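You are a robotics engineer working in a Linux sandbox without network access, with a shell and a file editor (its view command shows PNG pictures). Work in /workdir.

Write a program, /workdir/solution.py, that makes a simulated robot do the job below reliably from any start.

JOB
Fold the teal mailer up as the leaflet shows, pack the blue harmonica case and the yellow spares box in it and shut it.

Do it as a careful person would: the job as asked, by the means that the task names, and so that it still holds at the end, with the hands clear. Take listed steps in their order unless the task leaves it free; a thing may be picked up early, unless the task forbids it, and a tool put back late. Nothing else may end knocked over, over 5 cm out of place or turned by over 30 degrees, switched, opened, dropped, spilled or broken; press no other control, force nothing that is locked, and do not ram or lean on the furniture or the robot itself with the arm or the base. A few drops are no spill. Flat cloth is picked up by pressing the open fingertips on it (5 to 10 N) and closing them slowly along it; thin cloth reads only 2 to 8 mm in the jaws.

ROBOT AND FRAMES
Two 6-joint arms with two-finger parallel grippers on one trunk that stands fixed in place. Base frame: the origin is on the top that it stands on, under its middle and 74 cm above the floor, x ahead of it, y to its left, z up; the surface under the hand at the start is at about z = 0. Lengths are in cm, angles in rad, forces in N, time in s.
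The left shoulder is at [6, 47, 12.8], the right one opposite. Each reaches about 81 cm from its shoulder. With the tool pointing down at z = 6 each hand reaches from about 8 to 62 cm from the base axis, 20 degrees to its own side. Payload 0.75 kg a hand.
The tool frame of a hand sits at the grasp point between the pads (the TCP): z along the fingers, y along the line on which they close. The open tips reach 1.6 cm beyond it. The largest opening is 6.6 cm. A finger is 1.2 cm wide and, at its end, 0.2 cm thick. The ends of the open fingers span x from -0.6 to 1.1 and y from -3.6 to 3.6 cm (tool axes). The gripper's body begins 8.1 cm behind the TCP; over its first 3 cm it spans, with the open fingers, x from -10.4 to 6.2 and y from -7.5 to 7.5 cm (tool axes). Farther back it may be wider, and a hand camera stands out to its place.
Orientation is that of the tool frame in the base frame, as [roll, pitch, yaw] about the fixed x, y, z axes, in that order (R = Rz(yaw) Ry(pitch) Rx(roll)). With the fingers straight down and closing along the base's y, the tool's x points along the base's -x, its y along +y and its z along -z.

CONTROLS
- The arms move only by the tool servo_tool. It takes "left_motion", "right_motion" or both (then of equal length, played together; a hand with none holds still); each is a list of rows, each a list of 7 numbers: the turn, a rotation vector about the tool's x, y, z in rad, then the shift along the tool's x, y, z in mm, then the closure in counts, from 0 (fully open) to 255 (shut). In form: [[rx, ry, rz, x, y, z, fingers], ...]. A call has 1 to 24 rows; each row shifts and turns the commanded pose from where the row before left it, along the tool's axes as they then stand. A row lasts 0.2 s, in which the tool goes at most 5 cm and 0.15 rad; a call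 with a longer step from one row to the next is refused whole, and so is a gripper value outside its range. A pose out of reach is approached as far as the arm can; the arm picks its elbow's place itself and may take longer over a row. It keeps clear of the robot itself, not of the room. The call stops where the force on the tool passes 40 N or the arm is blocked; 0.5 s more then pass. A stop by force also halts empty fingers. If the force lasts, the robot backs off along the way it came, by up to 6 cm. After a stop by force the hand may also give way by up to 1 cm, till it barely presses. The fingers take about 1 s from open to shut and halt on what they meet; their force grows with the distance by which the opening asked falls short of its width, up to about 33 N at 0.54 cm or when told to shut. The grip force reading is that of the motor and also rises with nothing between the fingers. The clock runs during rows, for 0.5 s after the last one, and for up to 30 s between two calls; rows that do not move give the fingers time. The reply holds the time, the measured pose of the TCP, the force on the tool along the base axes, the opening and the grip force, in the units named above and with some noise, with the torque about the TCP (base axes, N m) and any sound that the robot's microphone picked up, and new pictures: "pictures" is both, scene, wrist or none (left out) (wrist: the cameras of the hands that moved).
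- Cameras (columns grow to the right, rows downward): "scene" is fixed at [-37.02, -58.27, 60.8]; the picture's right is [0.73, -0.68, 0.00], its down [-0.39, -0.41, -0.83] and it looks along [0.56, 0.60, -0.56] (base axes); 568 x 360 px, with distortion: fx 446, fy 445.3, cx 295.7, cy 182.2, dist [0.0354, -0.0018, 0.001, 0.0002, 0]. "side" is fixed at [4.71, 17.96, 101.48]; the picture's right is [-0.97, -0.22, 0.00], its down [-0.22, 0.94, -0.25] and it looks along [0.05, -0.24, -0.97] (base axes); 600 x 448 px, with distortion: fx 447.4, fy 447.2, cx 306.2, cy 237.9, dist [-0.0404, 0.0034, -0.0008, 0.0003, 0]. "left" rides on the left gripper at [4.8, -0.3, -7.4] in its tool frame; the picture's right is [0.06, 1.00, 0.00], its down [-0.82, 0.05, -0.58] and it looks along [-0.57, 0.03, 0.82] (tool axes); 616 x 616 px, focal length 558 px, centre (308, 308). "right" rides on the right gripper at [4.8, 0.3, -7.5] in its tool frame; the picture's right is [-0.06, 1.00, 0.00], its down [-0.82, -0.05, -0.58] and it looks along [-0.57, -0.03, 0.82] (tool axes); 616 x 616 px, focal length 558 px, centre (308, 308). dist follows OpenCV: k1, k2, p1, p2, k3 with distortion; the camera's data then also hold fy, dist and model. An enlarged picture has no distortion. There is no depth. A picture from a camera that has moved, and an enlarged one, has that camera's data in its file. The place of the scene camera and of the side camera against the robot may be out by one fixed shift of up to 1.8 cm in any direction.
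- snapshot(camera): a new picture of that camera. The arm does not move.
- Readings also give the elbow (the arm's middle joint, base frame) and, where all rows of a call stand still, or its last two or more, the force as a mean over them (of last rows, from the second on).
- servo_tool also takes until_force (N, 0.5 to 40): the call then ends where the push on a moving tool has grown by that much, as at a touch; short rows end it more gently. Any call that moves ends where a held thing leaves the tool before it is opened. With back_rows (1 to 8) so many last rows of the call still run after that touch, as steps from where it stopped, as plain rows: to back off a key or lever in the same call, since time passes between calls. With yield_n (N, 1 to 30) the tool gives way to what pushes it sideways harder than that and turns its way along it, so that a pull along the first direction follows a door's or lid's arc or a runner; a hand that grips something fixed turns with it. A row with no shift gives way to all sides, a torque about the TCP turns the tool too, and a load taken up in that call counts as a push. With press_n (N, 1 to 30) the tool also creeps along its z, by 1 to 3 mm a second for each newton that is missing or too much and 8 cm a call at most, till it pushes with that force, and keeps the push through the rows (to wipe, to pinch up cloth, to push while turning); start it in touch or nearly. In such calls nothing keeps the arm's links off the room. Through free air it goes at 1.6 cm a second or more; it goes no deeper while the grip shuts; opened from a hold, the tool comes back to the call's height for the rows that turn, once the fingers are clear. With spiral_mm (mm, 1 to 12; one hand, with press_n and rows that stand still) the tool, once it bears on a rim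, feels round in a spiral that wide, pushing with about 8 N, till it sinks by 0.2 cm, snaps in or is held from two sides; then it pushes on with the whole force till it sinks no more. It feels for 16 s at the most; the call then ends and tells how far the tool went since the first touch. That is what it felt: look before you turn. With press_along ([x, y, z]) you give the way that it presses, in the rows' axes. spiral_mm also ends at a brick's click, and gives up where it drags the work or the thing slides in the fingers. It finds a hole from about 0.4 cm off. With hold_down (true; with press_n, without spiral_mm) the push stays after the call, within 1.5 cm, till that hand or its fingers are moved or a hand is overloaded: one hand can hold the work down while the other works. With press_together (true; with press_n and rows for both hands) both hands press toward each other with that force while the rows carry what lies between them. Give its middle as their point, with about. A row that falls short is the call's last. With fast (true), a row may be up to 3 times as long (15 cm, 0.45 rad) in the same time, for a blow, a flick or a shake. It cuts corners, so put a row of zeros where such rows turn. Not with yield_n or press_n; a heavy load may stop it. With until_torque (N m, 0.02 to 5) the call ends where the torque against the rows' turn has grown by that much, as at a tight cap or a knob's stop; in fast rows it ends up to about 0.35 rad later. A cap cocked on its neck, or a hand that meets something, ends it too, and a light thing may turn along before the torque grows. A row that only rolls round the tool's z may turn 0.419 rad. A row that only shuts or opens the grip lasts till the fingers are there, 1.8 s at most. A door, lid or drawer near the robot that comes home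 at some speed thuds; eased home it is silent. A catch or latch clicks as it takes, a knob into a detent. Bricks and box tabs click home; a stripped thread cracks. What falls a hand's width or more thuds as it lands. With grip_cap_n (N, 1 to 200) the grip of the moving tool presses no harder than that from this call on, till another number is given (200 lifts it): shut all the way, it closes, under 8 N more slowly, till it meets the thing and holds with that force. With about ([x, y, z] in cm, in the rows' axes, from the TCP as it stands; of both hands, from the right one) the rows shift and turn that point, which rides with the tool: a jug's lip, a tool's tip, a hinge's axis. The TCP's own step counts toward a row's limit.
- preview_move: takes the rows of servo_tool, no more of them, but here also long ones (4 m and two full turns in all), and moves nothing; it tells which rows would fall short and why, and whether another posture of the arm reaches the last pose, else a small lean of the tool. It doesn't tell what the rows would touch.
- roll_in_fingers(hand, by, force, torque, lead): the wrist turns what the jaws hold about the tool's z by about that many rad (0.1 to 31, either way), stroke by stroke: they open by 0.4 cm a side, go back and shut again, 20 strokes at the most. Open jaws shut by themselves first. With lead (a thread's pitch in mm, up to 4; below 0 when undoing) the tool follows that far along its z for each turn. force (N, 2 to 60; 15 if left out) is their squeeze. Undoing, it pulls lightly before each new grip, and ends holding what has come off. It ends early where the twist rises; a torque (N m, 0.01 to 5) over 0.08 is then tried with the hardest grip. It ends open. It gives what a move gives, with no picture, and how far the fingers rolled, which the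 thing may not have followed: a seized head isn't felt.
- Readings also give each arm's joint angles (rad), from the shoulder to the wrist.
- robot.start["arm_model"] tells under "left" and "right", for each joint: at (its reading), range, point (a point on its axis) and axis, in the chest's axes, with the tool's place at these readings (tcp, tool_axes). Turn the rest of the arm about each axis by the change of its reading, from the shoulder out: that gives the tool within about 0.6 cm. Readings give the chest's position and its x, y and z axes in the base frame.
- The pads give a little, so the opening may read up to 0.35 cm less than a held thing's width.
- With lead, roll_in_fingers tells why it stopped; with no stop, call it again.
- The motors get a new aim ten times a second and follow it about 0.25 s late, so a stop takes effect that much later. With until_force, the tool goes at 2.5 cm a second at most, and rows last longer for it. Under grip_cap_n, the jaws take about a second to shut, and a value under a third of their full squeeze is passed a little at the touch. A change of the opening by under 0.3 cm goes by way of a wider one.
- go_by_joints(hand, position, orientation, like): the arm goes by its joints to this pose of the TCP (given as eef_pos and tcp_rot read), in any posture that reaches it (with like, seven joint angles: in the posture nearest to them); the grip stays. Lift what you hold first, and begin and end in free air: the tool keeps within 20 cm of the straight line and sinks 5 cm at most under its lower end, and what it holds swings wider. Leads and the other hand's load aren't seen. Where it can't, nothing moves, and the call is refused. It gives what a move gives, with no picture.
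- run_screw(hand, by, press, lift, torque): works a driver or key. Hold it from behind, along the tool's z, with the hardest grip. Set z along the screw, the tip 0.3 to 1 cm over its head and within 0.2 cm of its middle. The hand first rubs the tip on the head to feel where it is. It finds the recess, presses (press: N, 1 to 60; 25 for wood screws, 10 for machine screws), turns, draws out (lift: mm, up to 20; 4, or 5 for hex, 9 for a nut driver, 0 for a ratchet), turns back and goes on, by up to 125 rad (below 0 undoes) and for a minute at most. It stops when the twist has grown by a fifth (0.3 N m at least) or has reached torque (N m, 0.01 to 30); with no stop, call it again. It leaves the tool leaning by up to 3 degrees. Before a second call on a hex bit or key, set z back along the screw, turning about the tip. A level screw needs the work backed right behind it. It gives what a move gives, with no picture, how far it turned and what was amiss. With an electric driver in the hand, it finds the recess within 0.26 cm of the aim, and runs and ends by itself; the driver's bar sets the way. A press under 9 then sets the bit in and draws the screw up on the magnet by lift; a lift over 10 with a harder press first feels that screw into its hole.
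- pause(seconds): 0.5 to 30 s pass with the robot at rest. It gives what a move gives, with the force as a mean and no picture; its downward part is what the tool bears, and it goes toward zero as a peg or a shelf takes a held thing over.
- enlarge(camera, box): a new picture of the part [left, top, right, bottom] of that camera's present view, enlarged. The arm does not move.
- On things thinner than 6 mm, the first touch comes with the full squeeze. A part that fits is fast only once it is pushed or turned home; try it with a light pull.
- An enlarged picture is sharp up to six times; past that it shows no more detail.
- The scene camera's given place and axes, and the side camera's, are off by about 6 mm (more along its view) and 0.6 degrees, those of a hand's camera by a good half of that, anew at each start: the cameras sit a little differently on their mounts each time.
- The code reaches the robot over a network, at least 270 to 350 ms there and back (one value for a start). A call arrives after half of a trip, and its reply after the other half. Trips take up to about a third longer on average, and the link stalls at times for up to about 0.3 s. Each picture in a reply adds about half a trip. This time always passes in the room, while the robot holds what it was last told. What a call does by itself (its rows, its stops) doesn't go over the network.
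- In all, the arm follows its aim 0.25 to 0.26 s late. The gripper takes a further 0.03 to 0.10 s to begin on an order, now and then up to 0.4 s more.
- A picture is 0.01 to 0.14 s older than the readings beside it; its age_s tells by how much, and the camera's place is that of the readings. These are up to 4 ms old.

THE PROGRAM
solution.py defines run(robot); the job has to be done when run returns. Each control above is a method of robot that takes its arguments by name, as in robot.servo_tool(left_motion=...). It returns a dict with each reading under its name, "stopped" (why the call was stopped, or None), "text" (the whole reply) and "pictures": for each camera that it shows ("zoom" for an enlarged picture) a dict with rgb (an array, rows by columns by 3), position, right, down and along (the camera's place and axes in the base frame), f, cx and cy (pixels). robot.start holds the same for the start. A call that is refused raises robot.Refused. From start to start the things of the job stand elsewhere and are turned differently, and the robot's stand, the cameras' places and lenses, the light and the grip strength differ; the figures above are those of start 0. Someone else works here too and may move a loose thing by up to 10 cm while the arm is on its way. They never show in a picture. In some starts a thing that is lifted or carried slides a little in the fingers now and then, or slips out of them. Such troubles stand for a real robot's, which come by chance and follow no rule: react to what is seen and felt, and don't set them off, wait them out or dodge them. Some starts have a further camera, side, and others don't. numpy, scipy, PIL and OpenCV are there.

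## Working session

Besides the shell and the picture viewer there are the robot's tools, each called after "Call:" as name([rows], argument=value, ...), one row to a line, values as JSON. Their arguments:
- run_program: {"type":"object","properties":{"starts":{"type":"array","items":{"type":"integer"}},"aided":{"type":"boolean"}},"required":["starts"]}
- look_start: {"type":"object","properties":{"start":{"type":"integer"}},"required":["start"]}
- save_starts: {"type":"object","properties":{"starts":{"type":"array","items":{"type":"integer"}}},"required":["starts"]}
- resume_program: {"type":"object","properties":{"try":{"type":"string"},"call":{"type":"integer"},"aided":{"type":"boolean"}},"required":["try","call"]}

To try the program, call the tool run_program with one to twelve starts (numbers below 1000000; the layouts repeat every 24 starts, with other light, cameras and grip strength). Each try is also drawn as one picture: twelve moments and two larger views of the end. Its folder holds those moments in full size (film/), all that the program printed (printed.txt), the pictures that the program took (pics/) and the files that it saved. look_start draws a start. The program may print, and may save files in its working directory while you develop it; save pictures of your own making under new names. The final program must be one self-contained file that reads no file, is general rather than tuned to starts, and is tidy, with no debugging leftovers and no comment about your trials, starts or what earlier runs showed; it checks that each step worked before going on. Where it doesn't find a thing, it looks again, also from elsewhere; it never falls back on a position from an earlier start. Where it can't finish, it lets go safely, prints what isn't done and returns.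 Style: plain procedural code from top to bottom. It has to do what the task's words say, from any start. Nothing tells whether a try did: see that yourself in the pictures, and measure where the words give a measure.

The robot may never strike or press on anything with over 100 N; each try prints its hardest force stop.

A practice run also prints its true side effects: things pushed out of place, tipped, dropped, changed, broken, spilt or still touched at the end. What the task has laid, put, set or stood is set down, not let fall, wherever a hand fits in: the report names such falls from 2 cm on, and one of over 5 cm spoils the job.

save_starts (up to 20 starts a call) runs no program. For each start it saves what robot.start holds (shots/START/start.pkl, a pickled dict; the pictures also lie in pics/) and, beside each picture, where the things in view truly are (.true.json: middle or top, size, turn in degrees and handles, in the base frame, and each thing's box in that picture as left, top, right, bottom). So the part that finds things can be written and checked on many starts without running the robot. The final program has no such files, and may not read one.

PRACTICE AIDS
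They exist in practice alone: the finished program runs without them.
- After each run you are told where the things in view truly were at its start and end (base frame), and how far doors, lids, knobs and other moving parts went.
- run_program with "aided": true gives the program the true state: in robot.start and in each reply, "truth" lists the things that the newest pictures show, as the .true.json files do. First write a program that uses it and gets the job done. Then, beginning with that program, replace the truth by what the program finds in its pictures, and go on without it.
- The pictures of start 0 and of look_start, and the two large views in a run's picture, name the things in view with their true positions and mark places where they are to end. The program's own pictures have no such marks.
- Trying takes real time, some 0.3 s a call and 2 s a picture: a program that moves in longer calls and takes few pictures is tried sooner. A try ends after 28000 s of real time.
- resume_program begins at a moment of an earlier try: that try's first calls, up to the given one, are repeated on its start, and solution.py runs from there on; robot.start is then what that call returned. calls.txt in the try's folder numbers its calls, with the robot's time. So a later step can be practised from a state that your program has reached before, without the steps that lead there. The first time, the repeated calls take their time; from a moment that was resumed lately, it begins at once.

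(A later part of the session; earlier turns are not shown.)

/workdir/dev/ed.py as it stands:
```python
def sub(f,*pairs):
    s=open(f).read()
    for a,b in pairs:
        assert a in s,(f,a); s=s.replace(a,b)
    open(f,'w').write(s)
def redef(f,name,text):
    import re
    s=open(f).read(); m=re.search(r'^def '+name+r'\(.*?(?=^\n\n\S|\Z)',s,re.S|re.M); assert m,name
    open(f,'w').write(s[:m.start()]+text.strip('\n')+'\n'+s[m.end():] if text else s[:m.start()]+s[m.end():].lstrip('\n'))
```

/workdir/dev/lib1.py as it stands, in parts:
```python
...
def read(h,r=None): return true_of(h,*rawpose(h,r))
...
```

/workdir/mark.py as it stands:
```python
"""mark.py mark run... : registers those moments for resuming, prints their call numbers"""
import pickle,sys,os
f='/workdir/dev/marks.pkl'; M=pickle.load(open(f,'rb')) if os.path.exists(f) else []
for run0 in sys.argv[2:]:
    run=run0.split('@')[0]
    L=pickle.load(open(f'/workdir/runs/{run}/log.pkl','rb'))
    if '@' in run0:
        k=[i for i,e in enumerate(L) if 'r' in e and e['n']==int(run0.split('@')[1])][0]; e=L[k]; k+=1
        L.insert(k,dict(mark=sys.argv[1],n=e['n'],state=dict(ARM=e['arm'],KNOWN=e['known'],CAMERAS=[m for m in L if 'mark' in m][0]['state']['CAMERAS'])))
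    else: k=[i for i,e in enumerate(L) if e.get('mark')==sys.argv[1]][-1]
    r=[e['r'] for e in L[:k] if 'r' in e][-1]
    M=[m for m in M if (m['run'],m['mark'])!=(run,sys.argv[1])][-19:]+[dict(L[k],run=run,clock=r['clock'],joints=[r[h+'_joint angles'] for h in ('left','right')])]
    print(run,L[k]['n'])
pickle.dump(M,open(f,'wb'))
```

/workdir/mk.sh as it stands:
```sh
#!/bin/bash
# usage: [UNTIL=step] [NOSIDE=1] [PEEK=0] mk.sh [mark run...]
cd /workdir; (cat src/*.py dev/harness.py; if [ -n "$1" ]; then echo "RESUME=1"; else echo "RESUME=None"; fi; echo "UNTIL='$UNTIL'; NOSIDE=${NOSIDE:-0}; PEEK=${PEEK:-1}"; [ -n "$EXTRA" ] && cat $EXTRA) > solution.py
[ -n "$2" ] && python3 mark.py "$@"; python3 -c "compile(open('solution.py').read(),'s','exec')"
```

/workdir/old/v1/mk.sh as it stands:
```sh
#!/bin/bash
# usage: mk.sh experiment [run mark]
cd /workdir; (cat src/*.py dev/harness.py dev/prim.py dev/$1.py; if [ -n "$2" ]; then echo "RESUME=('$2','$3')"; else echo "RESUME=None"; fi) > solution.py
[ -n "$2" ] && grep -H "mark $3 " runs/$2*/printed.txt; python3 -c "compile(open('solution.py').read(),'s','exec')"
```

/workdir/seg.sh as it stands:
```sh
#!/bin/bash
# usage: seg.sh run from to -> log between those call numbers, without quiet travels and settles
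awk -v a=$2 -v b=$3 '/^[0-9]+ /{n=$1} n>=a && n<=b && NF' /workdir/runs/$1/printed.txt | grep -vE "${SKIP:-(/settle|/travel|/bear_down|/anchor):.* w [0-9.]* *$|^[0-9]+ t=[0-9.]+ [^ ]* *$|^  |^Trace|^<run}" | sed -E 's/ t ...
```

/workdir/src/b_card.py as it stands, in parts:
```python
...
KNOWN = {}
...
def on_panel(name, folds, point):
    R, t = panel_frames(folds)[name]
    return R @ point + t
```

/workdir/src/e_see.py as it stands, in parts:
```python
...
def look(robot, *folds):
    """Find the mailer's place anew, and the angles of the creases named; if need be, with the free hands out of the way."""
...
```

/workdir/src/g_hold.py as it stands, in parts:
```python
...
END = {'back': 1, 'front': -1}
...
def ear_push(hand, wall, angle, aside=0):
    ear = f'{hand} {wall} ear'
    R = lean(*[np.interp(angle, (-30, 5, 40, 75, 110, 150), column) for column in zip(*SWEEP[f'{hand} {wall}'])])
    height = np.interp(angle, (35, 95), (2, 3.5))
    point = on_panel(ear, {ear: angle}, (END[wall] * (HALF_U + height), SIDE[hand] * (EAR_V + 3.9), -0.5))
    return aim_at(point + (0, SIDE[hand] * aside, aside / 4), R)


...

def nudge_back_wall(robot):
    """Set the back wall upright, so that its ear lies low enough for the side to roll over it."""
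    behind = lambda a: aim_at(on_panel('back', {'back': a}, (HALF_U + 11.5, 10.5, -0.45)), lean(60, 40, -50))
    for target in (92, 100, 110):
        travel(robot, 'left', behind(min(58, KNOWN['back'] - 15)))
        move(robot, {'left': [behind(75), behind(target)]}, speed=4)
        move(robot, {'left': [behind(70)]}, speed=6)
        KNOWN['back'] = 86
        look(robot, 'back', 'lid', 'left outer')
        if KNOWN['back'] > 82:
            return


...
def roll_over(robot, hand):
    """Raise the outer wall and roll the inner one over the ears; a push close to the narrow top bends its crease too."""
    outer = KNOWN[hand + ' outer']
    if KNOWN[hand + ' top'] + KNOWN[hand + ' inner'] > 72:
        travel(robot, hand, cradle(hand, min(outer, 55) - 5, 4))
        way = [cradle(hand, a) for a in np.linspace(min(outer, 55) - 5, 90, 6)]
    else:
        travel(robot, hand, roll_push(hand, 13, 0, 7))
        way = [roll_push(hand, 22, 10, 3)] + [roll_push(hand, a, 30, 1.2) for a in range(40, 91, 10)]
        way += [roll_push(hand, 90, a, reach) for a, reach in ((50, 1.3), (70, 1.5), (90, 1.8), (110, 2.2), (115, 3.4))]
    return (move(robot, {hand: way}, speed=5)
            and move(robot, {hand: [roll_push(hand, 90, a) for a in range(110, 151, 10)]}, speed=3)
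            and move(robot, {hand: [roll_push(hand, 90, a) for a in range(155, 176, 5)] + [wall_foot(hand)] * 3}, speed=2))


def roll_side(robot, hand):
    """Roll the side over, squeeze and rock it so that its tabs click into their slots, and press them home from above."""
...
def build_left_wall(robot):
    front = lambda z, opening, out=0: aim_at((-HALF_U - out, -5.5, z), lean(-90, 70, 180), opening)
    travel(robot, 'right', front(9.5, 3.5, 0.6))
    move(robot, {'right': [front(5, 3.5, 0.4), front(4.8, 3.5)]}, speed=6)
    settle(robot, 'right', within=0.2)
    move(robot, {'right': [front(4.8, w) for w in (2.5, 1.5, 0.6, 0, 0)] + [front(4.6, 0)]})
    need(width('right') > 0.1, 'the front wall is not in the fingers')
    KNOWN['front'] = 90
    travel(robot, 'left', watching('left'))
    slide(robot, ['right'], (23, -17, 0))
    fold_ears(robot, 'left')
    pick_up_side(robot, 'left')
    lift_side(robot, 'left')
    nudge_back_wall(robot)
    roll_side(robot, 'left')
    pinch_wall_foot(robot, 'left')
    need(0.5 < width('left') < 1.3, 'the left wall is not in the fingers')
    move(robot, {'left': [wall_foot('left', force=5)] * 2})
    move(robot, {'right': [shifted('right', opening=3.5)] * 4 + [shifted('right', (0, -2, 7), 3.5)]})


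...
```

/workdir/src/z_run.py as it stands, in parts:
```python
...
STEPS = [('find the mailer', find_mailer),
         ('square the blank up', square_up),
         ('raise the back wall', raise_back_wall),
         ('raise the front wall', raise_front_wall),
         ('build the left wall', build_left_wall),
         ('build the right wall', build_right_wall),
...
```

```bash
cd /workdir; for r in runs/061_* runs/060_*; do echo "== $(basename $r)"; ./seg.sh $(basename $r) 100 400 | grep -E "fold_ears:.*\| l|SEE.*fold_ears.*LBE=|nudge_back|roll_over:1[01].*\| l .* w 6" | sed -E 's/ F [-0-9]+ [-0-9]+ [-0-9]+ w [0-9.]+//; s/fold_ears:[0-9]+/fe/; s/nudge_back_wall:[0-9]+/nu/; s/roll_over:[0-9]+/ro/; s/place:.*//; s/\[.*fit [0-9]+ [0-9]+//' | grep -vE "fe \| l -" | cut -c1-110 | head -9; done 2>&1 | head -130
```

```text
== 061_start110
SEE119 fe  F=89/88 B=85/86 L=1/nan LBE=-11/-12 LFE=-11/-12
153 fe | l 2.9 7.9 3.6 e -7 10 -2 >> B:78 LBE:129 
154 fe | l 3.7 7.1 3.5 e 2 2 -3 >> LBE:145 
156 fe | l 2.7 12.5 2.5 e -0 1 -5 >> B:74 LBE:83 
SEE130 fe  F=89/89 B=76/75 L=-0/nan LBE=84/83 LFE=82/83
181 nu | l 6.0 10.5 10.8 e 3 0 -8 >> B:89 
182 nu | l 10.1 10.6 10.5 e 1 1 -3 >> tilt:0.0 0.2 
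SEE147 nu  B=91/89 L=-1/0 LO=38/nan
187 ro | l -1.3 9.6 5.0 e 0 1 1 >> LBE:89 LFE:89 LO:85 LT:85 LI:28 
== 061_start114
SEE149 fe  F=90/90 B=79/80 L=1/nan LBE=-12/-11 LFE=-12/-10 RBE=0/-11
190 fe | l 3.2 7.8 3.9 e -7 10 -2 >> B:74 LBE:129 
191 fe | l 3.9 7.0 3.8 e -1 2 -3 >> LBE:143 
193 fe | l 3.1 12.3 3.0 e 0 -0 -3 >> LBE:82 
SEE160 fe  TILT(1, 0.2) F=89/89 B=72/72 L=-1/nan LBE=84/82 LFE=87/82 RBE=0/-10
219 nu | l 6.0 10.5 10.9 e 3 0 -7 >> B:89 LO:28 
220 nu | l 10.1 10.7 10.3 e 1 2 -5 >> B:86 
SEE178 nu  TILT(1, 0.4) B=85/86 L=0/1 LO=28/28 RBE=0/-10
225 ro | l -1.2 9.3 5.0 e 1 -2 1 >> LBE:90 LFE:90 LO:90 LT:85 LI:24 tilt:1.0 0.2 
== 061_start115
SEE121 fe  F=88/89 B=84/84 L=-1/nan LBE=-12/-12 LFE=-9/-11
156 fe | l 3.0 7.8 3.8 e -7 9 -1 >> B:78 LBE:132 
157 fe | l 3.7 7.0 3.7 e 0 1 -2 >> LBE:145 
159 fe | l 2.7 12.3 2.8 e -1 -1 -3 >> B:74 LBE:84 
SEE132 fe  F=89/89 B=74/75 L=0/nan LBE=86/84 LFE=81/83
185 nu | l 6.0 10.4 11.0 e 3 -1 -7 >> B:90 
186 nu | l 10.0 10.5 10.5 e -0 -0 -3 
SEE150 nu  TILT(1, 0.3) B=89/89 L=-0/0 LO=29/31
191 ro | l -1.2 9.4 5.0 e 1 -1 2 >> LBE:89 LFE:89 LO:86 LT:90 LI:22 
== 061_start120
SEE124 fe  F=89/90 B=84/84 L=0/nan LBE=-14/-14 LFE=-13/-11
160 fe | l 2.5 8.4 3.8 e -12 16 -0 >> B:79 LBE:124 
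161 fe | l 3.6 7.0 3.8 e -1 1 -1 >> LBE:147 
163 fe | l 2.8 12.2 2.9 e -1 -2 -2 >> B:74 F:90 LBE:85 
SEE135 fe  TILT(1, 0.2) F=89/89 B=77/75 L=-4/nan LBE=87/85 LFE=171/83
189 nu | l 6.0 10.5 10.9 e 3 -0 -8 >> B:90 
190 nu | l 10.1 10.6 10.4 e 1 1 -5 
SEE153 nu  TILT(1, 0.4) B=93/89 L=-5/0 LO=34/31
195 ro | l -1.2 9.4 5.0 e 1 -1 2 >> LBE:89 LFE:89 LO:85 LT:87 LI:27 
== 061_start121
SEE132 fe  F=89/89 B=80/80 L=-0/nan LBE=-11/-11 LFE=-12/-12
168 fe | l 3.2 7.7 3.8 e -7 8 -2 >> B:76 LBE:133 
169 fe | l 3.9 6.9 3.7 e -0 0 -3 >> LBE:146 
171 fe | l 2.8 12.3 2.9 e -2 -0 -4 >> B:72 LBE:84 
SEE143 fe  F=90/89 B=73/74 L=-1/nan LBE=85/84 LFE=77/82
197 nu | l 5.9 10.6 11.1 e 2 1 -5 >> B:90 
198 nu | l 10.0 10.7 10.4 e -0 2 -4 
SEE161 nu  TILT(1, 0.4) B=88/88 L=-2/0 LO=33/31
203 ro | l -1.4 9.5 4.9 e -1 0 0 >> B:86 LBE:89 LFE:89 LO:86 LT:87 LI:28 
== 061_start122
SEE120 fe  F=89/89 B=81/81 L=-1/nan LBE=-12/-12 LFE=-13/-12
156 fe | l 3.0 7.7 4.0 e -9 8 -0 >> B:75 LBE:130 
157 fe | l 3.7 6.8 3.9 e -1 -1 -1 >> LBE:144 
159 fe | l 2.8 12.3 2.8 e -1 -1 -4 >> LBE:83 
SEE131 fe  F=89/89 B=75/74 L=-3/nan LBE=85/82 LFE=86/81
184 nu | l 6.0 10.6 10.9 e 3 1 -7 >> B:89 LW:4 LO:29 
185 nu | l 9.9 10.6 10.3 e -1 1 -5 
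SEE148 nu  TILT(1, 0.3) B=85/88 L=3/1 LO=28/28
190 ro | l -1.3 9.4 4.9 e 0 -1 -0 >> B:85 LBE:89 LFE:89 LO:88 LT:92 LI:18 
== 061_start123
== 061_start124
SEE114 fe  F=90/89 B=85/85 L=-1/nan LBE=-15/-15 LFE=-12/-12
148 fe | l 2.2 8.7 3.7 e -13 18 -2 >> B:73 LBE:109 
149 fe | l 3.2 7.1 3.5 e -4 2 -3 >> LBE:132 
151 fe | l 2.6 12.5 2.5 e -1 1 -6 >> LBE:76 
SEE125 fe  F=90/89 B=74/74 L=-1/nan LBE=81/76 LFE=85/80
178 nu | l 6.0 10.5 10.4 e 3 0 -13 >> B:88 LW:4 LO:18 
179 nu | l 9.8 10.4 10.1 e -2 -1 -7 >> LO:24 
SEE144 nu  TILT(1, 0.3) B=88/87 L=-2/1 LO=25/24
184 ro | l -1.2 9.4 5.1 e 1 -1 2 >> B:80 LBE:89 LFE:89 LO:89 LT:66 LI:46 
== 061_start125
SEE124 fe  F=89/89 B=80/81 L=-0/nan LBE=-12/-12 LFE=-10/-10 RBE=-2/-14
162 fe | l 2.7 8.4 3.8 e -11 16 -2 >> B:77 LBE:120 
163 fe | l 3.8 6.9 3.6 e -1 1 -4 >> LBE:144 
165 fe | l 3.1 12.2 2.9 e 1 -2 -3 >> B:73 LBE:83 
SEE135 fe  TILT(1, 0.2) F=89/89 B=73/74 L=-1/nan LBE=83/83 LFE=86/83 RBE=-2/-14
191 nu | l 5.9 10.6 11.0 e 2 1 -6 >> B:89 
192 nu | l 10.0 10.6 10.4 e -0 1 -4 
SEE153 nu  TILT(2, 0.5) B=90/88 L=-4/0 LO=35/32 RBE=-2/-12
197 ro | l -1.1 9.4 5.0 e 2 -1 1 >> B:85 LBE:89 LFE:89 LO:88 LT:93 LI:17 
== 061_start127
SEE139 fe  TILT(1, 0.2) F=88/89 B=81/82 L=1/nan LBE=-11/-12 LFE=-9/-11 RBE=-6/-13
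177 fe | l 3.2 7.7 3.9 e -7 9 -1 >> B:72 LBE:127 
178 fe | l 3.7 6.9 3.8 e -1 1 -2 >> LBE:140 
180 fe | l 2.9 12.4 2.7 e -1 1 -5 >> F:89 LBE:80 
SEE150 fe  TILT(1, 0.3) F=89/88 B=71/72 L=-1/nan LBE=82/80 LFE=79/82 RBE=-6/-13
206 nu | l 6.0 10.7 10.8 e 3 2 -9 >> B:89 LW:4 LO:26 tilt:0.0 0.5 
207 nu | l 10.0 10.6 10.6 e -1 1 -2 >> tilt:2.0 0.4 
SEE168 nu  TILT(2, 0.4) B=85/87 L=1/1 LO=27/26
212 ro | l -1.3 9.4 5.1 e 0 -1 2 >> B:83 LBE:90 LFE:90 LO:90 LT:81 LI:30 
== 061_start128
SEE173 fe  F=88/90 B=81/81 L=-1/nan LBE=-12/-13 LFE=-9/-10 RBE=0/-13
220 fe | l 3.2 7.8 3.8 e -7 9 -2 >> B:76 LBE:128 
221 fe | l 3.9 7.0 3.7 e 0 1 -3 >> LBE:143 
223 fe | l 2.8 12.3 2.9 e -1 -1 -3 >> LBE:82 
SEE184 fe  TILT(1, 0.2) F=88/89 B=75/74 L=-3/nan LBE=83/82 LFE=80/83 RBE=0/-13
250 nu | l 6.1 10.6 10.9 e 4 1 -8 >> B:89 LW:4 
251 nu | l 10.1 10.6 10.3 e 1 1 -5 
SEE203 nu  TILT(1, 0.4) B=86/87 L=-0/0 LO=31/31 RBE=0/-13
256 ro | l -1.2 9.4 4.9 e 1 -1 0 >> B:84 LBE:90 LFE:90 LO:90 LT:90 LI:22 
== 061_start132
SEE114 fe  F=90/90 B=88/88 L=-1/nan LBE=-15/-14 LFE=-11/-11
148 fe | l 2.1 8.4 3.4 e -12 16 -3 >> B:77 LBE:115 
149 fe | l 3.2 7.1 3.4 e -2 2 -4 >> LBE:135 
151 fe | l 2.6 12.3 2.5 e 0 -1 -3 >> LBE:78 
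SEE125 fe  F=90/89 B=76/76 L=-2/nan LBE=80/78 LFE=78/82
177 nu | l 6.1 10.6 11.2 e 4 1 -4 >> B:88 LW:4 LO:23 
178 nu | l 10.1 10.5 10.6 e 1 -0 -2 
SEE143 nu  TILT(1, 0.4) B=87/88 L=0/1 LO=22/24
183 ro | l -1.1 9.0 5.6 e 2 -5 7 >> B:81 LBE:90 LFE:90 LO:90 LT:64 LI:40 
== 060_start103
SEE156 fe  F=89/89 B=81/82 L=1/nan LBE=-11/-12 LFE=-1/-1 RFE=-12/-1
216 fe | l 3.1 7.7 3.9 e -8 8 -1 >> B:78 LBE:131 
217 fe | l 3.7 6.9 3.7 e -1 0 -2 >> LBE:145 
219 fe | l 2.8 12.4 2.7 e -2 0 -5 >> B:74 LBE:83 
SEE167 fe  F=89/89 B=74/75 L=1/nan LBE=83/83 LFE=80/81 RFE=-12/-1
247 nu | l 6.0 10.6 10.7 e 3 0 -9 >> B:90 LO:29 
248 nu | l 10.0 10.5 10.4 e 0 0 -4 
SEE185 nu  TILT(2, 0.5) B=89/88 L=-0/0 RFE=-12/-1
254 ro | l -1.2 9.4 5.1 e 1 -1 2 >> B:86 LBE:89 LFE:89 LO:89 LT:85 LI:23 
== 060_start104
SEE170 fe  F=89/90 B=77/78 L=-0/nan LBE=-11/-12 LFE=-10/-14
234 fe | l 3.6 7.7 3.9 e -6 9 -2 >> B:73 LBE:131 
235 fe | l 4.2 6.9 3.9 e 1 0 -2 >> LBE:144 
237 fe | l 3.2 12.3 3.2 e 0 -1 -3 >> LBE:83 
SEE181 fe  F=89/90 B=70/71 L=-1/nan LBE=85/83 LFE=82/81
264 nu | l 6.1 10.5 11.0 e 4 -0 -7 >> B:89 
265 nu | l 9.9 10.5 10.5 e -1 0 -3 
SEE198 nu  TILT(2, 0.5) B=86/88 L=1/0
```

```bash
cd /workdir; cat > /tmp/s.py <<'E'
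exec(open('dev/ed.py').read())
sub('src/g_hold.py',("""    height = np.interp(angle, (35, 95), (2, 3.5))
    point = on_panel(ear, {ear: angle}, (END""","""    height = np.interp(angle, (35, 95), (2, 3.5))
    yielded = min(KNOWN['back'], np.interp(angle, (20, 110), (90, 78)))
    point = on_panel(ear, {ear: angle, 'back': yielded}, (END"""),
("""    outer = KNOWN[hand + ' outer']
    if KNOWN[hand + ' top']""","""    if hand == 'left':
        nudge_back_wall(robot)
    outer = KNOWN[hand + ' outer']
    if KNOWN[hand + ' top']"""),
("""    nudge_back_wall(robot)
    roll_side(robot, 'left')""","""    roll_side(robot, 'left')"""))
E
python3 - < /tmp/s.py
cat > /tmp/extra.py <<'E'
def fine(robot):
    global nudge_back_wall
    look(robot,'back','lid','left outer')
    f=nudge_back_wall; n=[0]
    def nb(robot):
        n[0]+=1
        if n[0]>1: f(robot)
    nudge_back_wall=nb
    roll_side(robot,'left')
    raise SystemExit
STEPS[4]=('x',fine)
E
NOSIDE=1 EXTRA=/tmp/extra.py ./mk.sh x
```

```text
(no output)
```

Call:
resume_program(try="061_start124", call=179, aided=true)

```text
start 124: the program ran to its end; ended at 475 s after 38 calls; force stops 0; side effects: harp mailer front is still touched; picture: runs/064_start124/film.png
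truly, at the start (base frame, cm): teal mailer middle [11.0, -18.4, 0.2], turned -93.0 degrees; blue harmonica case middle [12.3, 27.1, 1.8], turned -75.0 degrees; teal mailer inside top [11.4, -18.4, 0.3], turned -93.0 degrees; yellow spares box middle [5.3, 25.2, 1.3], turned -75.0 degrees; teal mailer tuck flap middle [38.1, -19.9, 0.2], turned to -0.0 degrees (shut 90.0, open 0.0); mailer leaflet middle [56.5, -9.5, 13.3], turned -71.0 degrees; teal mailer lid middle [29.4, -19.4, 0.2], turned to -0.0 degrees (shut 90.0, open 0.0); teal mailer left lid wing middle [30.0, -7.5, 0.2], turned to 0.0 degrees (shut 90.0, open 0.0); red patch lead middle [41.2, 24.2, 0.3]; teal mailer right lid wing middle [28.6, -31.3, 0.2], turned to 0.0 degrees (shut 90.0, open 0.0); teal mailer back wall middle [20.3, -18.9, 0.2], turned to -0.0 degrees (shut 90.0, open 0.0); teal mailer left back ear middle [20.8, -6.4, 0.2], turned to 0.0 degrees (shut 90.0, open 0.0); red plug middle [50.9, 21.8, 0.6], turned -90.0 degrees; teal mailer left inner wall middle [12.2, 3.5, 0.2], turned to 0.0 degrees (shut 90.0, open 0.0); red plug middle [50.9, 26.4, 0.6], turned -90.0 degrees; teal mailer left wall top middle [12.0, -0.4, 0.2], turned to 0.0 degrees (shut 90.0, open 0.0)
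truly, at the end (base frame, cm): teal mailer middle [23.1, -17.0, 0.2], turned -89.0 degrees; blue harmonica case middle [12.3, 27.1, 1.8], turned -75.0 degrees; teal mailer inside top [23.5, -17.0, 0.4], turned -89.0 degrees; yellow spares box middle [5.3, 25.2, 1.3], turned -75.0 degrees; teal mailer left wall top middle [23.0, -7.0, 7.5], turned to 81.0 degrees (shut 90.0, open 0.0); teal mailer front wall middle [17.4, -17.1, 3.9], turned to 88.9 degrees (shut 90.0, open 0.0); teal mailer right front ear middle [17.0, -29.6, 3.8], turned to -12.4 degrees (shut 90.0, open 0.0); teal mailer left front ear middle [19.8, -7.0, 3.7], turned to 89.5 degrees (shut 90.0, open 0.0); teal mailer left inner wall middle [23.0, -7.4, 4.0], turned to 98.3 degrees (shut 90.0, open 0.0); teal mailer left outer wall middle [23.0, -6.7, 3.8], turned to 89.7 degrees (shut 90.0, open 0.0); teal mailer left back ear middle [26.4, -7.0, 3.9], turned to 89.5 degrees (shut 90.0, open 0.0); teal mailer left lid wing middle [29.6, -5.0, 12.8], turned to 1.4 degrees (shut 90.0, open 0.0); teal mailer right outer wall middle [23.3, -31.0, 0.4], turned to 0.4 degrees (shut 90.0, open 0.0); teal mailer back wall middle [29.1, -16.9, 3.9], turned to 85.1 degrees (shut 90.0, open 0.0); teal mailer lid middle [29.8, -16.9, 13.0], turned to 0.5 degrees (shut 90.0, open 0.0); teal mailer right back ear middle [29.9, -29.3, 3.8], turned to -16.2 degrees (shut 90.0, open 0.0)
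truly, parts that move: teal mailer tuck flap turns from 90 (shut) to 0 (open) degrees: -0 at the start, -0 to -0 on the way, -0 at the end; teal mailer lid turns from 90 (shut) to 0 (open) degrees: -0 at the start, -0 to 0.7 on the way, 0.5 at the end; teal mailer left lid wing turns from 90 (shut) to 0 (open) degrees: 0 at the start, 0 to 2.7 on the way, 1.4 at the end; teal mailer right lid wing turns from 90 (shut) to 0 (open) degrees: 0 at the start, 0 to 0.1 on the way, 0.1 at the end; teal mailer back wall turns from 90 (shut) to 0 (open) degrees: -0 at the start, -0 to 91 on the way, 85.1 at the end; teal mailer left back ear turns from 90 (shut) to 0 (open) degrees: 0 at the start, 0 to 90.1 on the way, 89.5 at the end; teal mailer left inner wall turns from 90 (shut) to 0 (open) degrees: 0 at the start, 0 to 115.6 on the way, 98.3 at the end; teal mailer left wall top turns from 90 (shut) to 0 (open) degrees: 0 at the start, 0 to 81 on the way, 81 at the end
```

```bash
cd /workdir; ./seg.sh 064_start124 170 300
```

```text
184 roll_over:1109 | l -1.2 9.4 5.2 e 1 -1 3 F -4 16 4 w 6.60 >> B:80 LFE:89 LO:89 LT:65 LI:46 
185 roll_over:1110 | l -1.3 8.6 2.9 e -0 -1 2 F -4 19 0 w 4.29 >> LT:70 LI:80 
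186 roll_over:1111 | l -1.4 9.7 1.5 e -1 -4 2 F 8 -31 3 w 0.81 >> LI:112 
187 roll_side:1122 | l -1.4 9.7 1.4 e -1 -3 3 F 7 -29 10 w 0.81 >> LT:65 
188 roll_side:1124 | l -1.4 10.1 8.4 e -1 1 -12 F -6 19 -7 w 4.95 >> LBE:83 LO:60 LT:40 LI:70 
189 travel:478 | l -0.1 26.9 16.3 e -1 -1 4 F 7 -14 3 w 6.56 >> LFE:85 
SEE9 roll_side:1128 [23.2 -17.1 0.1] d 0.2 -0.1 -0.5 err -0.0 -0.1 0.1 fit 175 236 LO=74/nan LT=54/38 LI=76/nan
193 travel:478 | l 12.2 10.6 9.2 e 1 1 -5 F -15 14 0 w 0.00 >> LO:50 LI:65 
194 nudge_back_wall:1059 | l 6.0 10.6 10.9 e 3 1 -8 F 16 -18 -1 w 0.00 >> B:91 LBE:87 LO:46 
195 nudge_back_wall:1060 | l 10.0 10.6 10.3 e -1 1 -5 F -17 17 -2 w 0.00 
SEE13 nudge_back_wall:1062 [23.0 -17.0 0.8] d -0.2 0.1 0.7 err -0.1 0.0 -0.2 fit 135 176 B=89/88 L=-2/1 LO=55/46
200 roll_over:1109 | l -1.1 7.8 5.5 e 2 2 -3 F -6 21 0 w 6.60 >> B:86 LO:83 LI:69 
201 roll_over:1110 | l -1.2 8.6 2.4 e 1 -1 -3 F -9 30 -2 w 4.05 >> LFE:89 LO:88 LT:55 LI:97 
202 roll_over:1111 | l -1.4 9.9 0.7 e -1 -2 -6 F 8 -34 0 w 0.81 >> LT:64 LI:116 
203 roll_side:1122 | l -1.5 9.9 0.6 e -2 -2 -5 F 7 -29 7 w 0.81 >> LT:71 LI:109 
204 roll_side:1124 | l -1.4 10.1 7.9 e -1 0 -17 F -5 17 -8 w 4.99 
SEE21 roll_side:1128 [23.1 -17.0 0.5] d 0.1 -0.0 -0.3 err 0.0 -0.0 -0.5 fit 230 325 LO=88/90 LT=51/72 LI=67/108
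SEE23 roll_side:1133 [23.1 -16.9 0.8] d -0.0 0.1 0.2 err -0.0 0.1 -0.2 fit 122 172 B=87/85
213 roll_side:1134 | l -1.9 9.6 7.7 e 1 -2 -8 F 10 -32 5 w 0.00 
216 roll_side:1136 | l -2.1 9.8 7.6 e -1 0 -0 F -4 17 10 w 0.00 >> LT:81 LI:98 heard: click, click
217 roll_side:1137 | l -2.2 10.1 8.8 e -2 3 -7 F -2 9 -8 w 0.00 
```

```bash
cd /workdir; cat src/a_geom.py src/b_card.py; sed -n '1,/^def command_for/p' src/c_arm.py; cat src/d_way.py
```

```text
"""Folds the teal mailer, packs the two goods into it and shuts it.

Lengths are in cm, angles of the card and the tool in degrees, joint angles in rad.
A hand's position is that of its fingertips. The mailer's own axes are u (toward
the lid), v (to the left of that) and z, from the middle of its floor.
"""
import re

import cv2
import numpy as np
from scipy import ndimage
from scipy.optimize import least_squares
from scipy.sparse.csgraph import dijkstra
from scipy.spatial import ConvexHull, cKDTree
from scipy.spatial.transform import Rotation

HANDS = ('left', 'right')
SIDE = {'left': 1, 'right': -1}
OTHER = {'left': 'right', 'right': 'left'}


class Failed(Exception):
    pass


def need(condition, trouble):
    if not condition:
        raise Failed(trouble)


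# ---------------------------------------------------------------- geometry

def vec(*figures):
    return np.array(figures, float)


def sind(a):
    return np.sin(np.radians(a))


def cosd(a):
    return np.cos(np.radians(a))


def unit(v):
    return np.asarray(v, float) / np.linalg.norm(v)


def turn_x(a):
    c, s = np.cos(a), np.sin(a)
    return np.array([[1, 0, 0], [0, c, -s], [0, s, c]])


def turn_y(a):
    c, s = np.cos(a), np.sin(a)
    return np.array([[c, 0, s], [0, 1, 0], [-s, 0, c]])


def turn_z(a):
    c, s = np.cos(a), np.sin(a)
    return np.array([[c, -s, 0], [s, c, 0], [0, 0, 1]])


def turn(vector):
    return cv2.Rodrigues(np.array(vector, float))[0]


def turn_between(R0, R1):
    return Rotation.from_matrix(R0.T @ R1).as_rotvec()


def lean(azimuth, elevation, roll):
    """Tool axes with the wrist in that direction from the tips; at roll 0 the camera is underneath."""
    a, e, r = np.radians([azimuth, 90 - elevation, roll])
    return turn_z(a) @ turn_y(e) @ turn_z(r) @ np.diag([1., -1, -1])


# ---------------------------------------------------------------- the card

CARD = 0.3
HALF_U, HALF_V, INNER_V, WALL = 5.65, 10.32, 9.47, 7.3
EAR_V, LID_V, LID_U, TUCK_U = 10.0, 9.2, 12.95, 23.92


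def mirrored(half):
    return half + [(u, -v) for u, v in half[::-1]]


def oblong(u0, u1, v0, v1):
    return [(u0, v0), (u1, v0), (u1, v1), (u0, v1)]


def cut_panels():
    """name: (parent, point on the crease, axis of the crease, outline), all in the flat blank."""
    panels = {
        'floor': (None, None, None, oblong(-HALF_U, HALF_U, -HALF_V, HALF_V)),
        'front': ('floor', (-HALF_U, 0), (0, 1), mirrored(
            [(-HALF_U, EAR_V), (-LID_U, EAR_V), (-LID_U, 1.1), (-12.2, 0.8), (-11.85, 0.01)])),
        'back': ('floor', (HALF_U, 0), (0, -1), oblong(HALF_U, LID_U, -EAR_V, EAR_V)),
        'lid': ('back', (LID_U, 0), (0, -1), oblong(LID_U, TUCK_U, -LID_V, LID_V)),
        'tuck': ('lid', (TUCK_U, 0), (0, -1), mirrored(
            [(TUCK_U, 8.72), (28.2, 8.72), (29.1, 8.55), (29.85, 8.05), (30.35, 7.3), (30.52, 6.4)]))}
    ear = [(5.95, EAR_V), (5.95, 14.8), (6.35, 15.2), (11.1, 15.2), (12.5, 12.8), (12.7, EAR_V)]
    wing = [(13.2, LID_V), (13.3, 10.1), (13.65, 11.1), (14.25, 12.2), (15.1, 13.3), (16.3, 14.45),
            (17.8, 15.55), (20.95, 15.55), (23.2, LID_V)]
    for side, s in SIDE.items():
        for name, parent, v, outline in (
                ('back ear', 'back', EAR_V, ear),
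                ('front ear', 'front', EAR_V, [(-u, v) for u, v in ear]),
                ('wing', 'lid', LID_V, wing),
                ('outer', 'floor', HALF_V, oblong(-5.75, 5.75, HALF_V, 17.62)),
                ('top', side + ' outer', 17.62, oblong(-5.35, 5.35, 17.62, 18.3)),
                ('inner', side + ' top', 18.3, [(-5.33, 18.3), (5.33, 18.3), (5.05, 25.4), (-5.05, 25.4)])):
            panels[f'{side} {name}'] = (parent, (0, s * v), (s, 0), [(a, s * b) for a, b in outline])
    return panels


PANELS = cut_panels()
HULLS = {name: ConvexHull(panel[3]).equations for name, panel in PANELS.items()}

# What is known so far: the mailer's place (x, y, heading), the angle of each of its creases,
# each arm's errors (six joint zeros, then its foot's shift) and each camera's (shift, then turn).
KNOWN = {}


def box_frame(place=None):
    x, y, heading = KNOWN['place'] if place is None else place
    return turn_z(np.radians(heading)), np.array([x, y, 0.])


def panel_frames(folds):
    """For each panel the turn and shift from the flat blank's mid-plane to the mailer's axes, with those folds changed."""
    frames = {'floor': (np.eye(3), np.array([0, 0, CARD / 2]))}
    for name, (parent, point, axis, _) in list(PANELS.items())[1:]:
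        R, t = frames[parent]
        point = np.array([*point, 0.])
        H = turn(np.radians(folds.get(name, KNOWN[name])) * np.array([*axis, 0.]))
        frames[name] = (R @ H, t + R @ (point - H @ point))
    return frames


def on_panel(name, folds, point):
    R, t = panel_frames(folds)[name]
    return R @ point + t


# ---------------------------------------------------------------- the arms

TIP, OPEN = 1.6, 6.6
SHOULDER = {hand: np.array([6, 47 * s, 12.8]) for hand, s in SIDE.items()}
UPPER_ARM, ELBOW_KINK, FOREARM, HAND = np.hypot(30, 6), np.arctan2(6, 30), 30.0, 21.6
LOW = np.array([-3.054, -1.815, 0.035, -3.054, -1.832, -3.054])
HIGH = np.array([3.054, 1.221, 3.106, 3.054, 2.199, 3.054])
SLACK = np.array([2.5, 17, 7, 3.5, 4, 3.5]) / 1000
STIFFNESS = np.array([145, 200, 330, 100, 133, 30]) * 100.0
AS_READ = np.zeros(9)
ARM = {hand: {} for hand in HANDS}
LAST = {}


def forward(hand, q, error=None):
    """Fingertips, tool axes, and a point on and the axis of each joint, as they truly are at those readings."""
    error = KNOWN[hand + ' arm'] if error is None else error
    m, q, shoulder = -SIDE[hand], q + error[:6], SHOULDER[hand] + error[6:]
    base = turn_z(m * q[0])
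    upper = base @ turn_y(q[1])
    elbow = shoulder + upper @ [6, 0, 30]
    fore = upper @ turn_y(q[2] - np.pi / 2)
    wrist = elbow + FOREARM * fore[:, 0]
    rolled = fore @ turn_x(m * q[3])
    bent = rolled @ turn_y(q[4])
    R = bent @ turn_x(m * q[5]) @ turn_y(np.pi / 2)
    points = [shoulder, shoulder, elbow, wrist, wrist, wrist]
    axes = [m * base[:, 2], base[:, 1], base[:, 1], m * fore[:, 0], rolled[:, 1], m * bent[:, 0]]
    return wrist + HAND * R[:, 2], R, np.array(points), np.array(axes)


def inverse(hand, tip, R, near=None, error=None):
    """The joints' readings for that pose; of the two postures of the wrist the one nearer to `near`."""
    error = KNOWN[hand + ' arm'] if error is None else error
    m, shoulder = -SIDE[hand], SHOULDER[hand] + error[6:]
    w = tip - HAND * R[:, 2] - shoulder
    d = min(np.linalg.norm(w), UPPER_ARM + FOREARM - 0.01)
    yaw = np.arctan2(w[1], w[0])
    rise = np.arccos((UPPER_ARM ** 2 + d * d - FOREARM ** 2) / (2 * UPPER_ARM * d))
    q1 = np.arctan2(np.hypot(w[0], w[1]), w[2]) - rise - ELBOW_KINK
    q2 = np.pi - np.arccos((UPPER_ARM ** 2 + FOREARM ** 2 - d * d) / (2 * UPPER_ARM * FOREARM)) + ELBOW_KINK
    M = (turn_z(yaw) @ turn_y(q1 + q2 - np.pi / 2)).T @ R @ turn_y(-np.pi / 2)
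    both = [np.array([m * yaw, q1, q2, m * np.arctan2(s * M[1, 0], -s * M[2, 0]),
                      s * np.arccos(np.clip(M[0, 0], -1, 1)), m * np.arctan2(s * M[0, 1], s * M[0, 2])]) - error[:6]
            for s in (1, -1)]
    return both[0] if near is None else min(both, key=lambda q: np.abs(q - near).sum())


def read_joints(hand):
    R = Rotation.from_euler('xyz', LAST[hand + '_tcp_rot']).as_matrix()
    return inverse(hand, LAST[hand + '_eef_pos'] + TIP * R[:, 2], R, np.delete(LAST[hand + '_joint angles'], 2), AS_READ)


def hand_pose(hand):
    return forward(hand, read_joints(hand))[:2]


def take_over(hand, opening):
    """Go on from where the arm is read to be."""
    arm, q = ARM[hand], read_joints(hand)
    arm.update(sent=forward(hand, q, AS_READ)[:2], q=q, aim=(*hand_pose(hand), opening, np.zeros(3)),
               lag=np.zeros(6), travel=np.zeros(6), trim=np.zeros(6), adrift=True)


def command_for(hand, aim):


# ---------------------------------------------------------------- free ways

KEEP_OUT = np.array([[(-8, 14, -9), (28, 38, 3.2)],       # where the tray with the goods may stand
                     [(17, 32, -9), (52, 58, 15)],        # the bench's left end
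                     [(17, -90, -9), (52, -49, 6)]])      # the bench's right end
SHELVES = 51.5                                            # the y at which an elbow meets the shelves on the left


def shell(x, y, back, step=1.3):
    """Points on the faces of a block, in tool axes from the fingertips."""
    grid = np.stack(np.meshgrid(*[np.linspace(a, b, 2 + int((b - a) / step)) for a, b in (x, y, back)],
                                indexing='ij'), -1)
    outside = np.ones(grid.shape[:3], bool)
    outside[1:-1, 1:-1, 1:-1] = False
    return grid[outside] * [1, 1, -1]


GRIPPER = np.vstack([shell((-2.3, 2.3), (-7.5, 7.5), (9.2, 11.3)), shell((4.1, 6.2), (-1.5, 1.5), (8.7, 10.5)),
                     shell((-11.7, -6.5), (-2.2, 2.2), (11.2, 15.3), 2), shell((-6, -3), (-2.2, 2.2), (11.5, 13), 2),
                     shell((-4, 2.5), (-3.5, 3.5), (12, 23), 2.5)])
FINGER = np.array([(x, y, -back) for back, thick in ((0, 0.15), (1.3, 0.7), (2.7, 1.3), (4, 1.85), (5.5, 2.4), (7, 2.6))
                   for x in (-0.2 - 0.35 * back, 0.85 + 0.28 * back) for y in (0, thick)])


def hand_points(hand, q, opening):
    tip, R, joints, axes = forward(hand, q)
    finger = FINGER + [0, opening / 2, 0]
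    ring = [3.3 * (cosd(a) * axes[2] + sind(a) * np.cross(axes[2], axes[3])) for a in range(0, 360, 60)]
    forearm = (np.linspace(joints[2], joints[3], 10)[:, None] + ring).reshape(-1, 3)
    return np.vstack([tip + np.vstack([finger, finger * [1, -1, 1], GRIPPER]) @ R.T, forearm])


def gaps_to_card(points):
    B, origin = box_frame()
    points, gaps = (points - origin) @ B, np.full(len(points), 4.0)
    for name, (R, t) in panel_frames({}).items():
        close = np.flatnonzero(np.abs((points - t) @ R[:, 2]) < 4)
        local, edges = (points[close] - t) @ R, HULLS[name]
        beside = np.max(local[:, :2] @ edges[:, :2].T + edges[:, 2], axis=1, initial=0)
        gaps[close] = np.minimum(gaps[close], np.hypot(beside, local[:, 2]))
    return gaps


def clearances(hand, aims):
    """For each aim, how near the hand comes to the card, the room, the other arm or the end of a joint."""
    joints = np.array([inverse(hand, *aim[:2]) for aim in aims])
    P = np.vstack([hand_points(hand, q, aim[2]) for q, aim in zip(joints, aims)])
    x, y, z = P.T
    other = ARM[OTHER[hand]]
    gaps = np.min([
        z, gaps_to_card(P),
        np.hypot(x + 0.27 * np.maximum(z - 8, 0), y) - np.where(z < 10, 6, 3.5),
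        np.hypot(x - 6, np.abs(y) - 47) - np.where(z < 3, 11, np.where(z < 20, 7.5, -9)),
        np.max([y - 19, z - 27, 40 + 0.55 * z - x], axis=0),
        *[np.maximum(low - P, P - high).max(axis=1) for low, high in KEEP_OUT],
        cKDTree(hand_points(OTHER[hand], other['q'], other['aim'][2])).query(P, distance_upper_bound=6)[0] - 1.5,
    ], axis=0).reshape(len(aims), -1).min(axis=1)
    tips, _, points, _ = map(np.array, zip(*[forward(hand, q) for q in joints]))
    short = np.linalg.norm(tips - [aim[0] for aim in aims], axis=1)
    return np.min([gaps, SHELVES - points[:, 2, 1], 15 * np.minimum(joints - LOW, HIGH - joints).min(axis=1),
                   12 * (joints[:, 4] - 0.1), 12 * (2.85 - joints[:, 2]), 4 - 20 * short], axis=0)


def toll(gaps):
    return 1 + 1000 * np.exp(-3 * np.maximum(gaps, -0.5))


def free_way(hand, goal):
    """The cheapest way over a net of poses round both ends; nearness to anything makes a stretch dear."""
    start = (*ARM[hand]['aim'][:3], np.zeros(3))
    B, s = box_frame()[0], SIDE[hand]
    turning = between(hand, start, inverse(hand, *start[:2]), goal, True)
    near = [B @ d for d in ((0, 0, 4), (0, 5 * s, 2), (-4, 0, 3))]
    far = [B @ d for d in ((0, 0, 10), (0, 9 * s, 6), (-6, 0, 11), (-5, 7 * s, 11), (0, 15 * s, 9), (5, 9 * s, 12),
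                           (-3, 3 * s, 19))]
    poses = []
    for end in (start, goal):
        poses += [(end[0] + d, *end[1:]) for d in near + [-7 * end[1][:, 2]]]
        poses += [(end[0] + d, turning(t)[1], *end[2:]) for d in far for t in (0, 0.5, 1)]
    poses = [start, goal] + [pose for pose, gap in zip(poses, clearances(hand, poses)) if gap > 0.6]
    joints, tips = np.array([inverse(hand, *pose[:2]) for pose in poses]), np.array([pose[0] for pose in poses])
    lengths = 1 + np.linalg.norm(tips[:, None] - tips, axis=2) + 10 * np.abs(joints[:, None] - joints)[..., 3:].max(axis=2)
    costs, known = lengths.copy(), set()
    while True:
        after, route = dijkstra(costs, indices=1, return_predecessors=True)[1], [0]
        while route[-1] != 1:
            route.append(after[route[-1]])
        fresh = [leg for leg in zip(route, route[1:]) if leg not in known]
        if not fresh:
            return [poses[k] for k in route[1:]]
        a, b = fresh[-(len(known) % 2)]
        path = between(hand, poses[a], joints[a], poses[b], True)
        shares = np.linspace(0, 1, 2 + int(lengths[a, b] / 1.6), endpoint=False)
        costs[a, b] = costs[b, a] = lengths[a, b] * toll(clearances(hand, [path(t + shares[1] / 2) for t in shares])).mean()
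        known.add((a, b))


def travel(robot, hand, goal):
    if np.any(ARM[hand]['aim'][3]):
        move(robot, {hand: [shifted(hand), shifted(hand, (0, 0, 1.5))]}, speed=4)
    for _ in range(2):
        if move(robot, {hand: free_way(hand, goal)}, speed=20, by_joints=True):
            if np.linalg.norm(hand_pose(hand)[0] - goal[0]) < 1.3:
                return learn_sag(hand)
            take_over(hand, goal[2])
```

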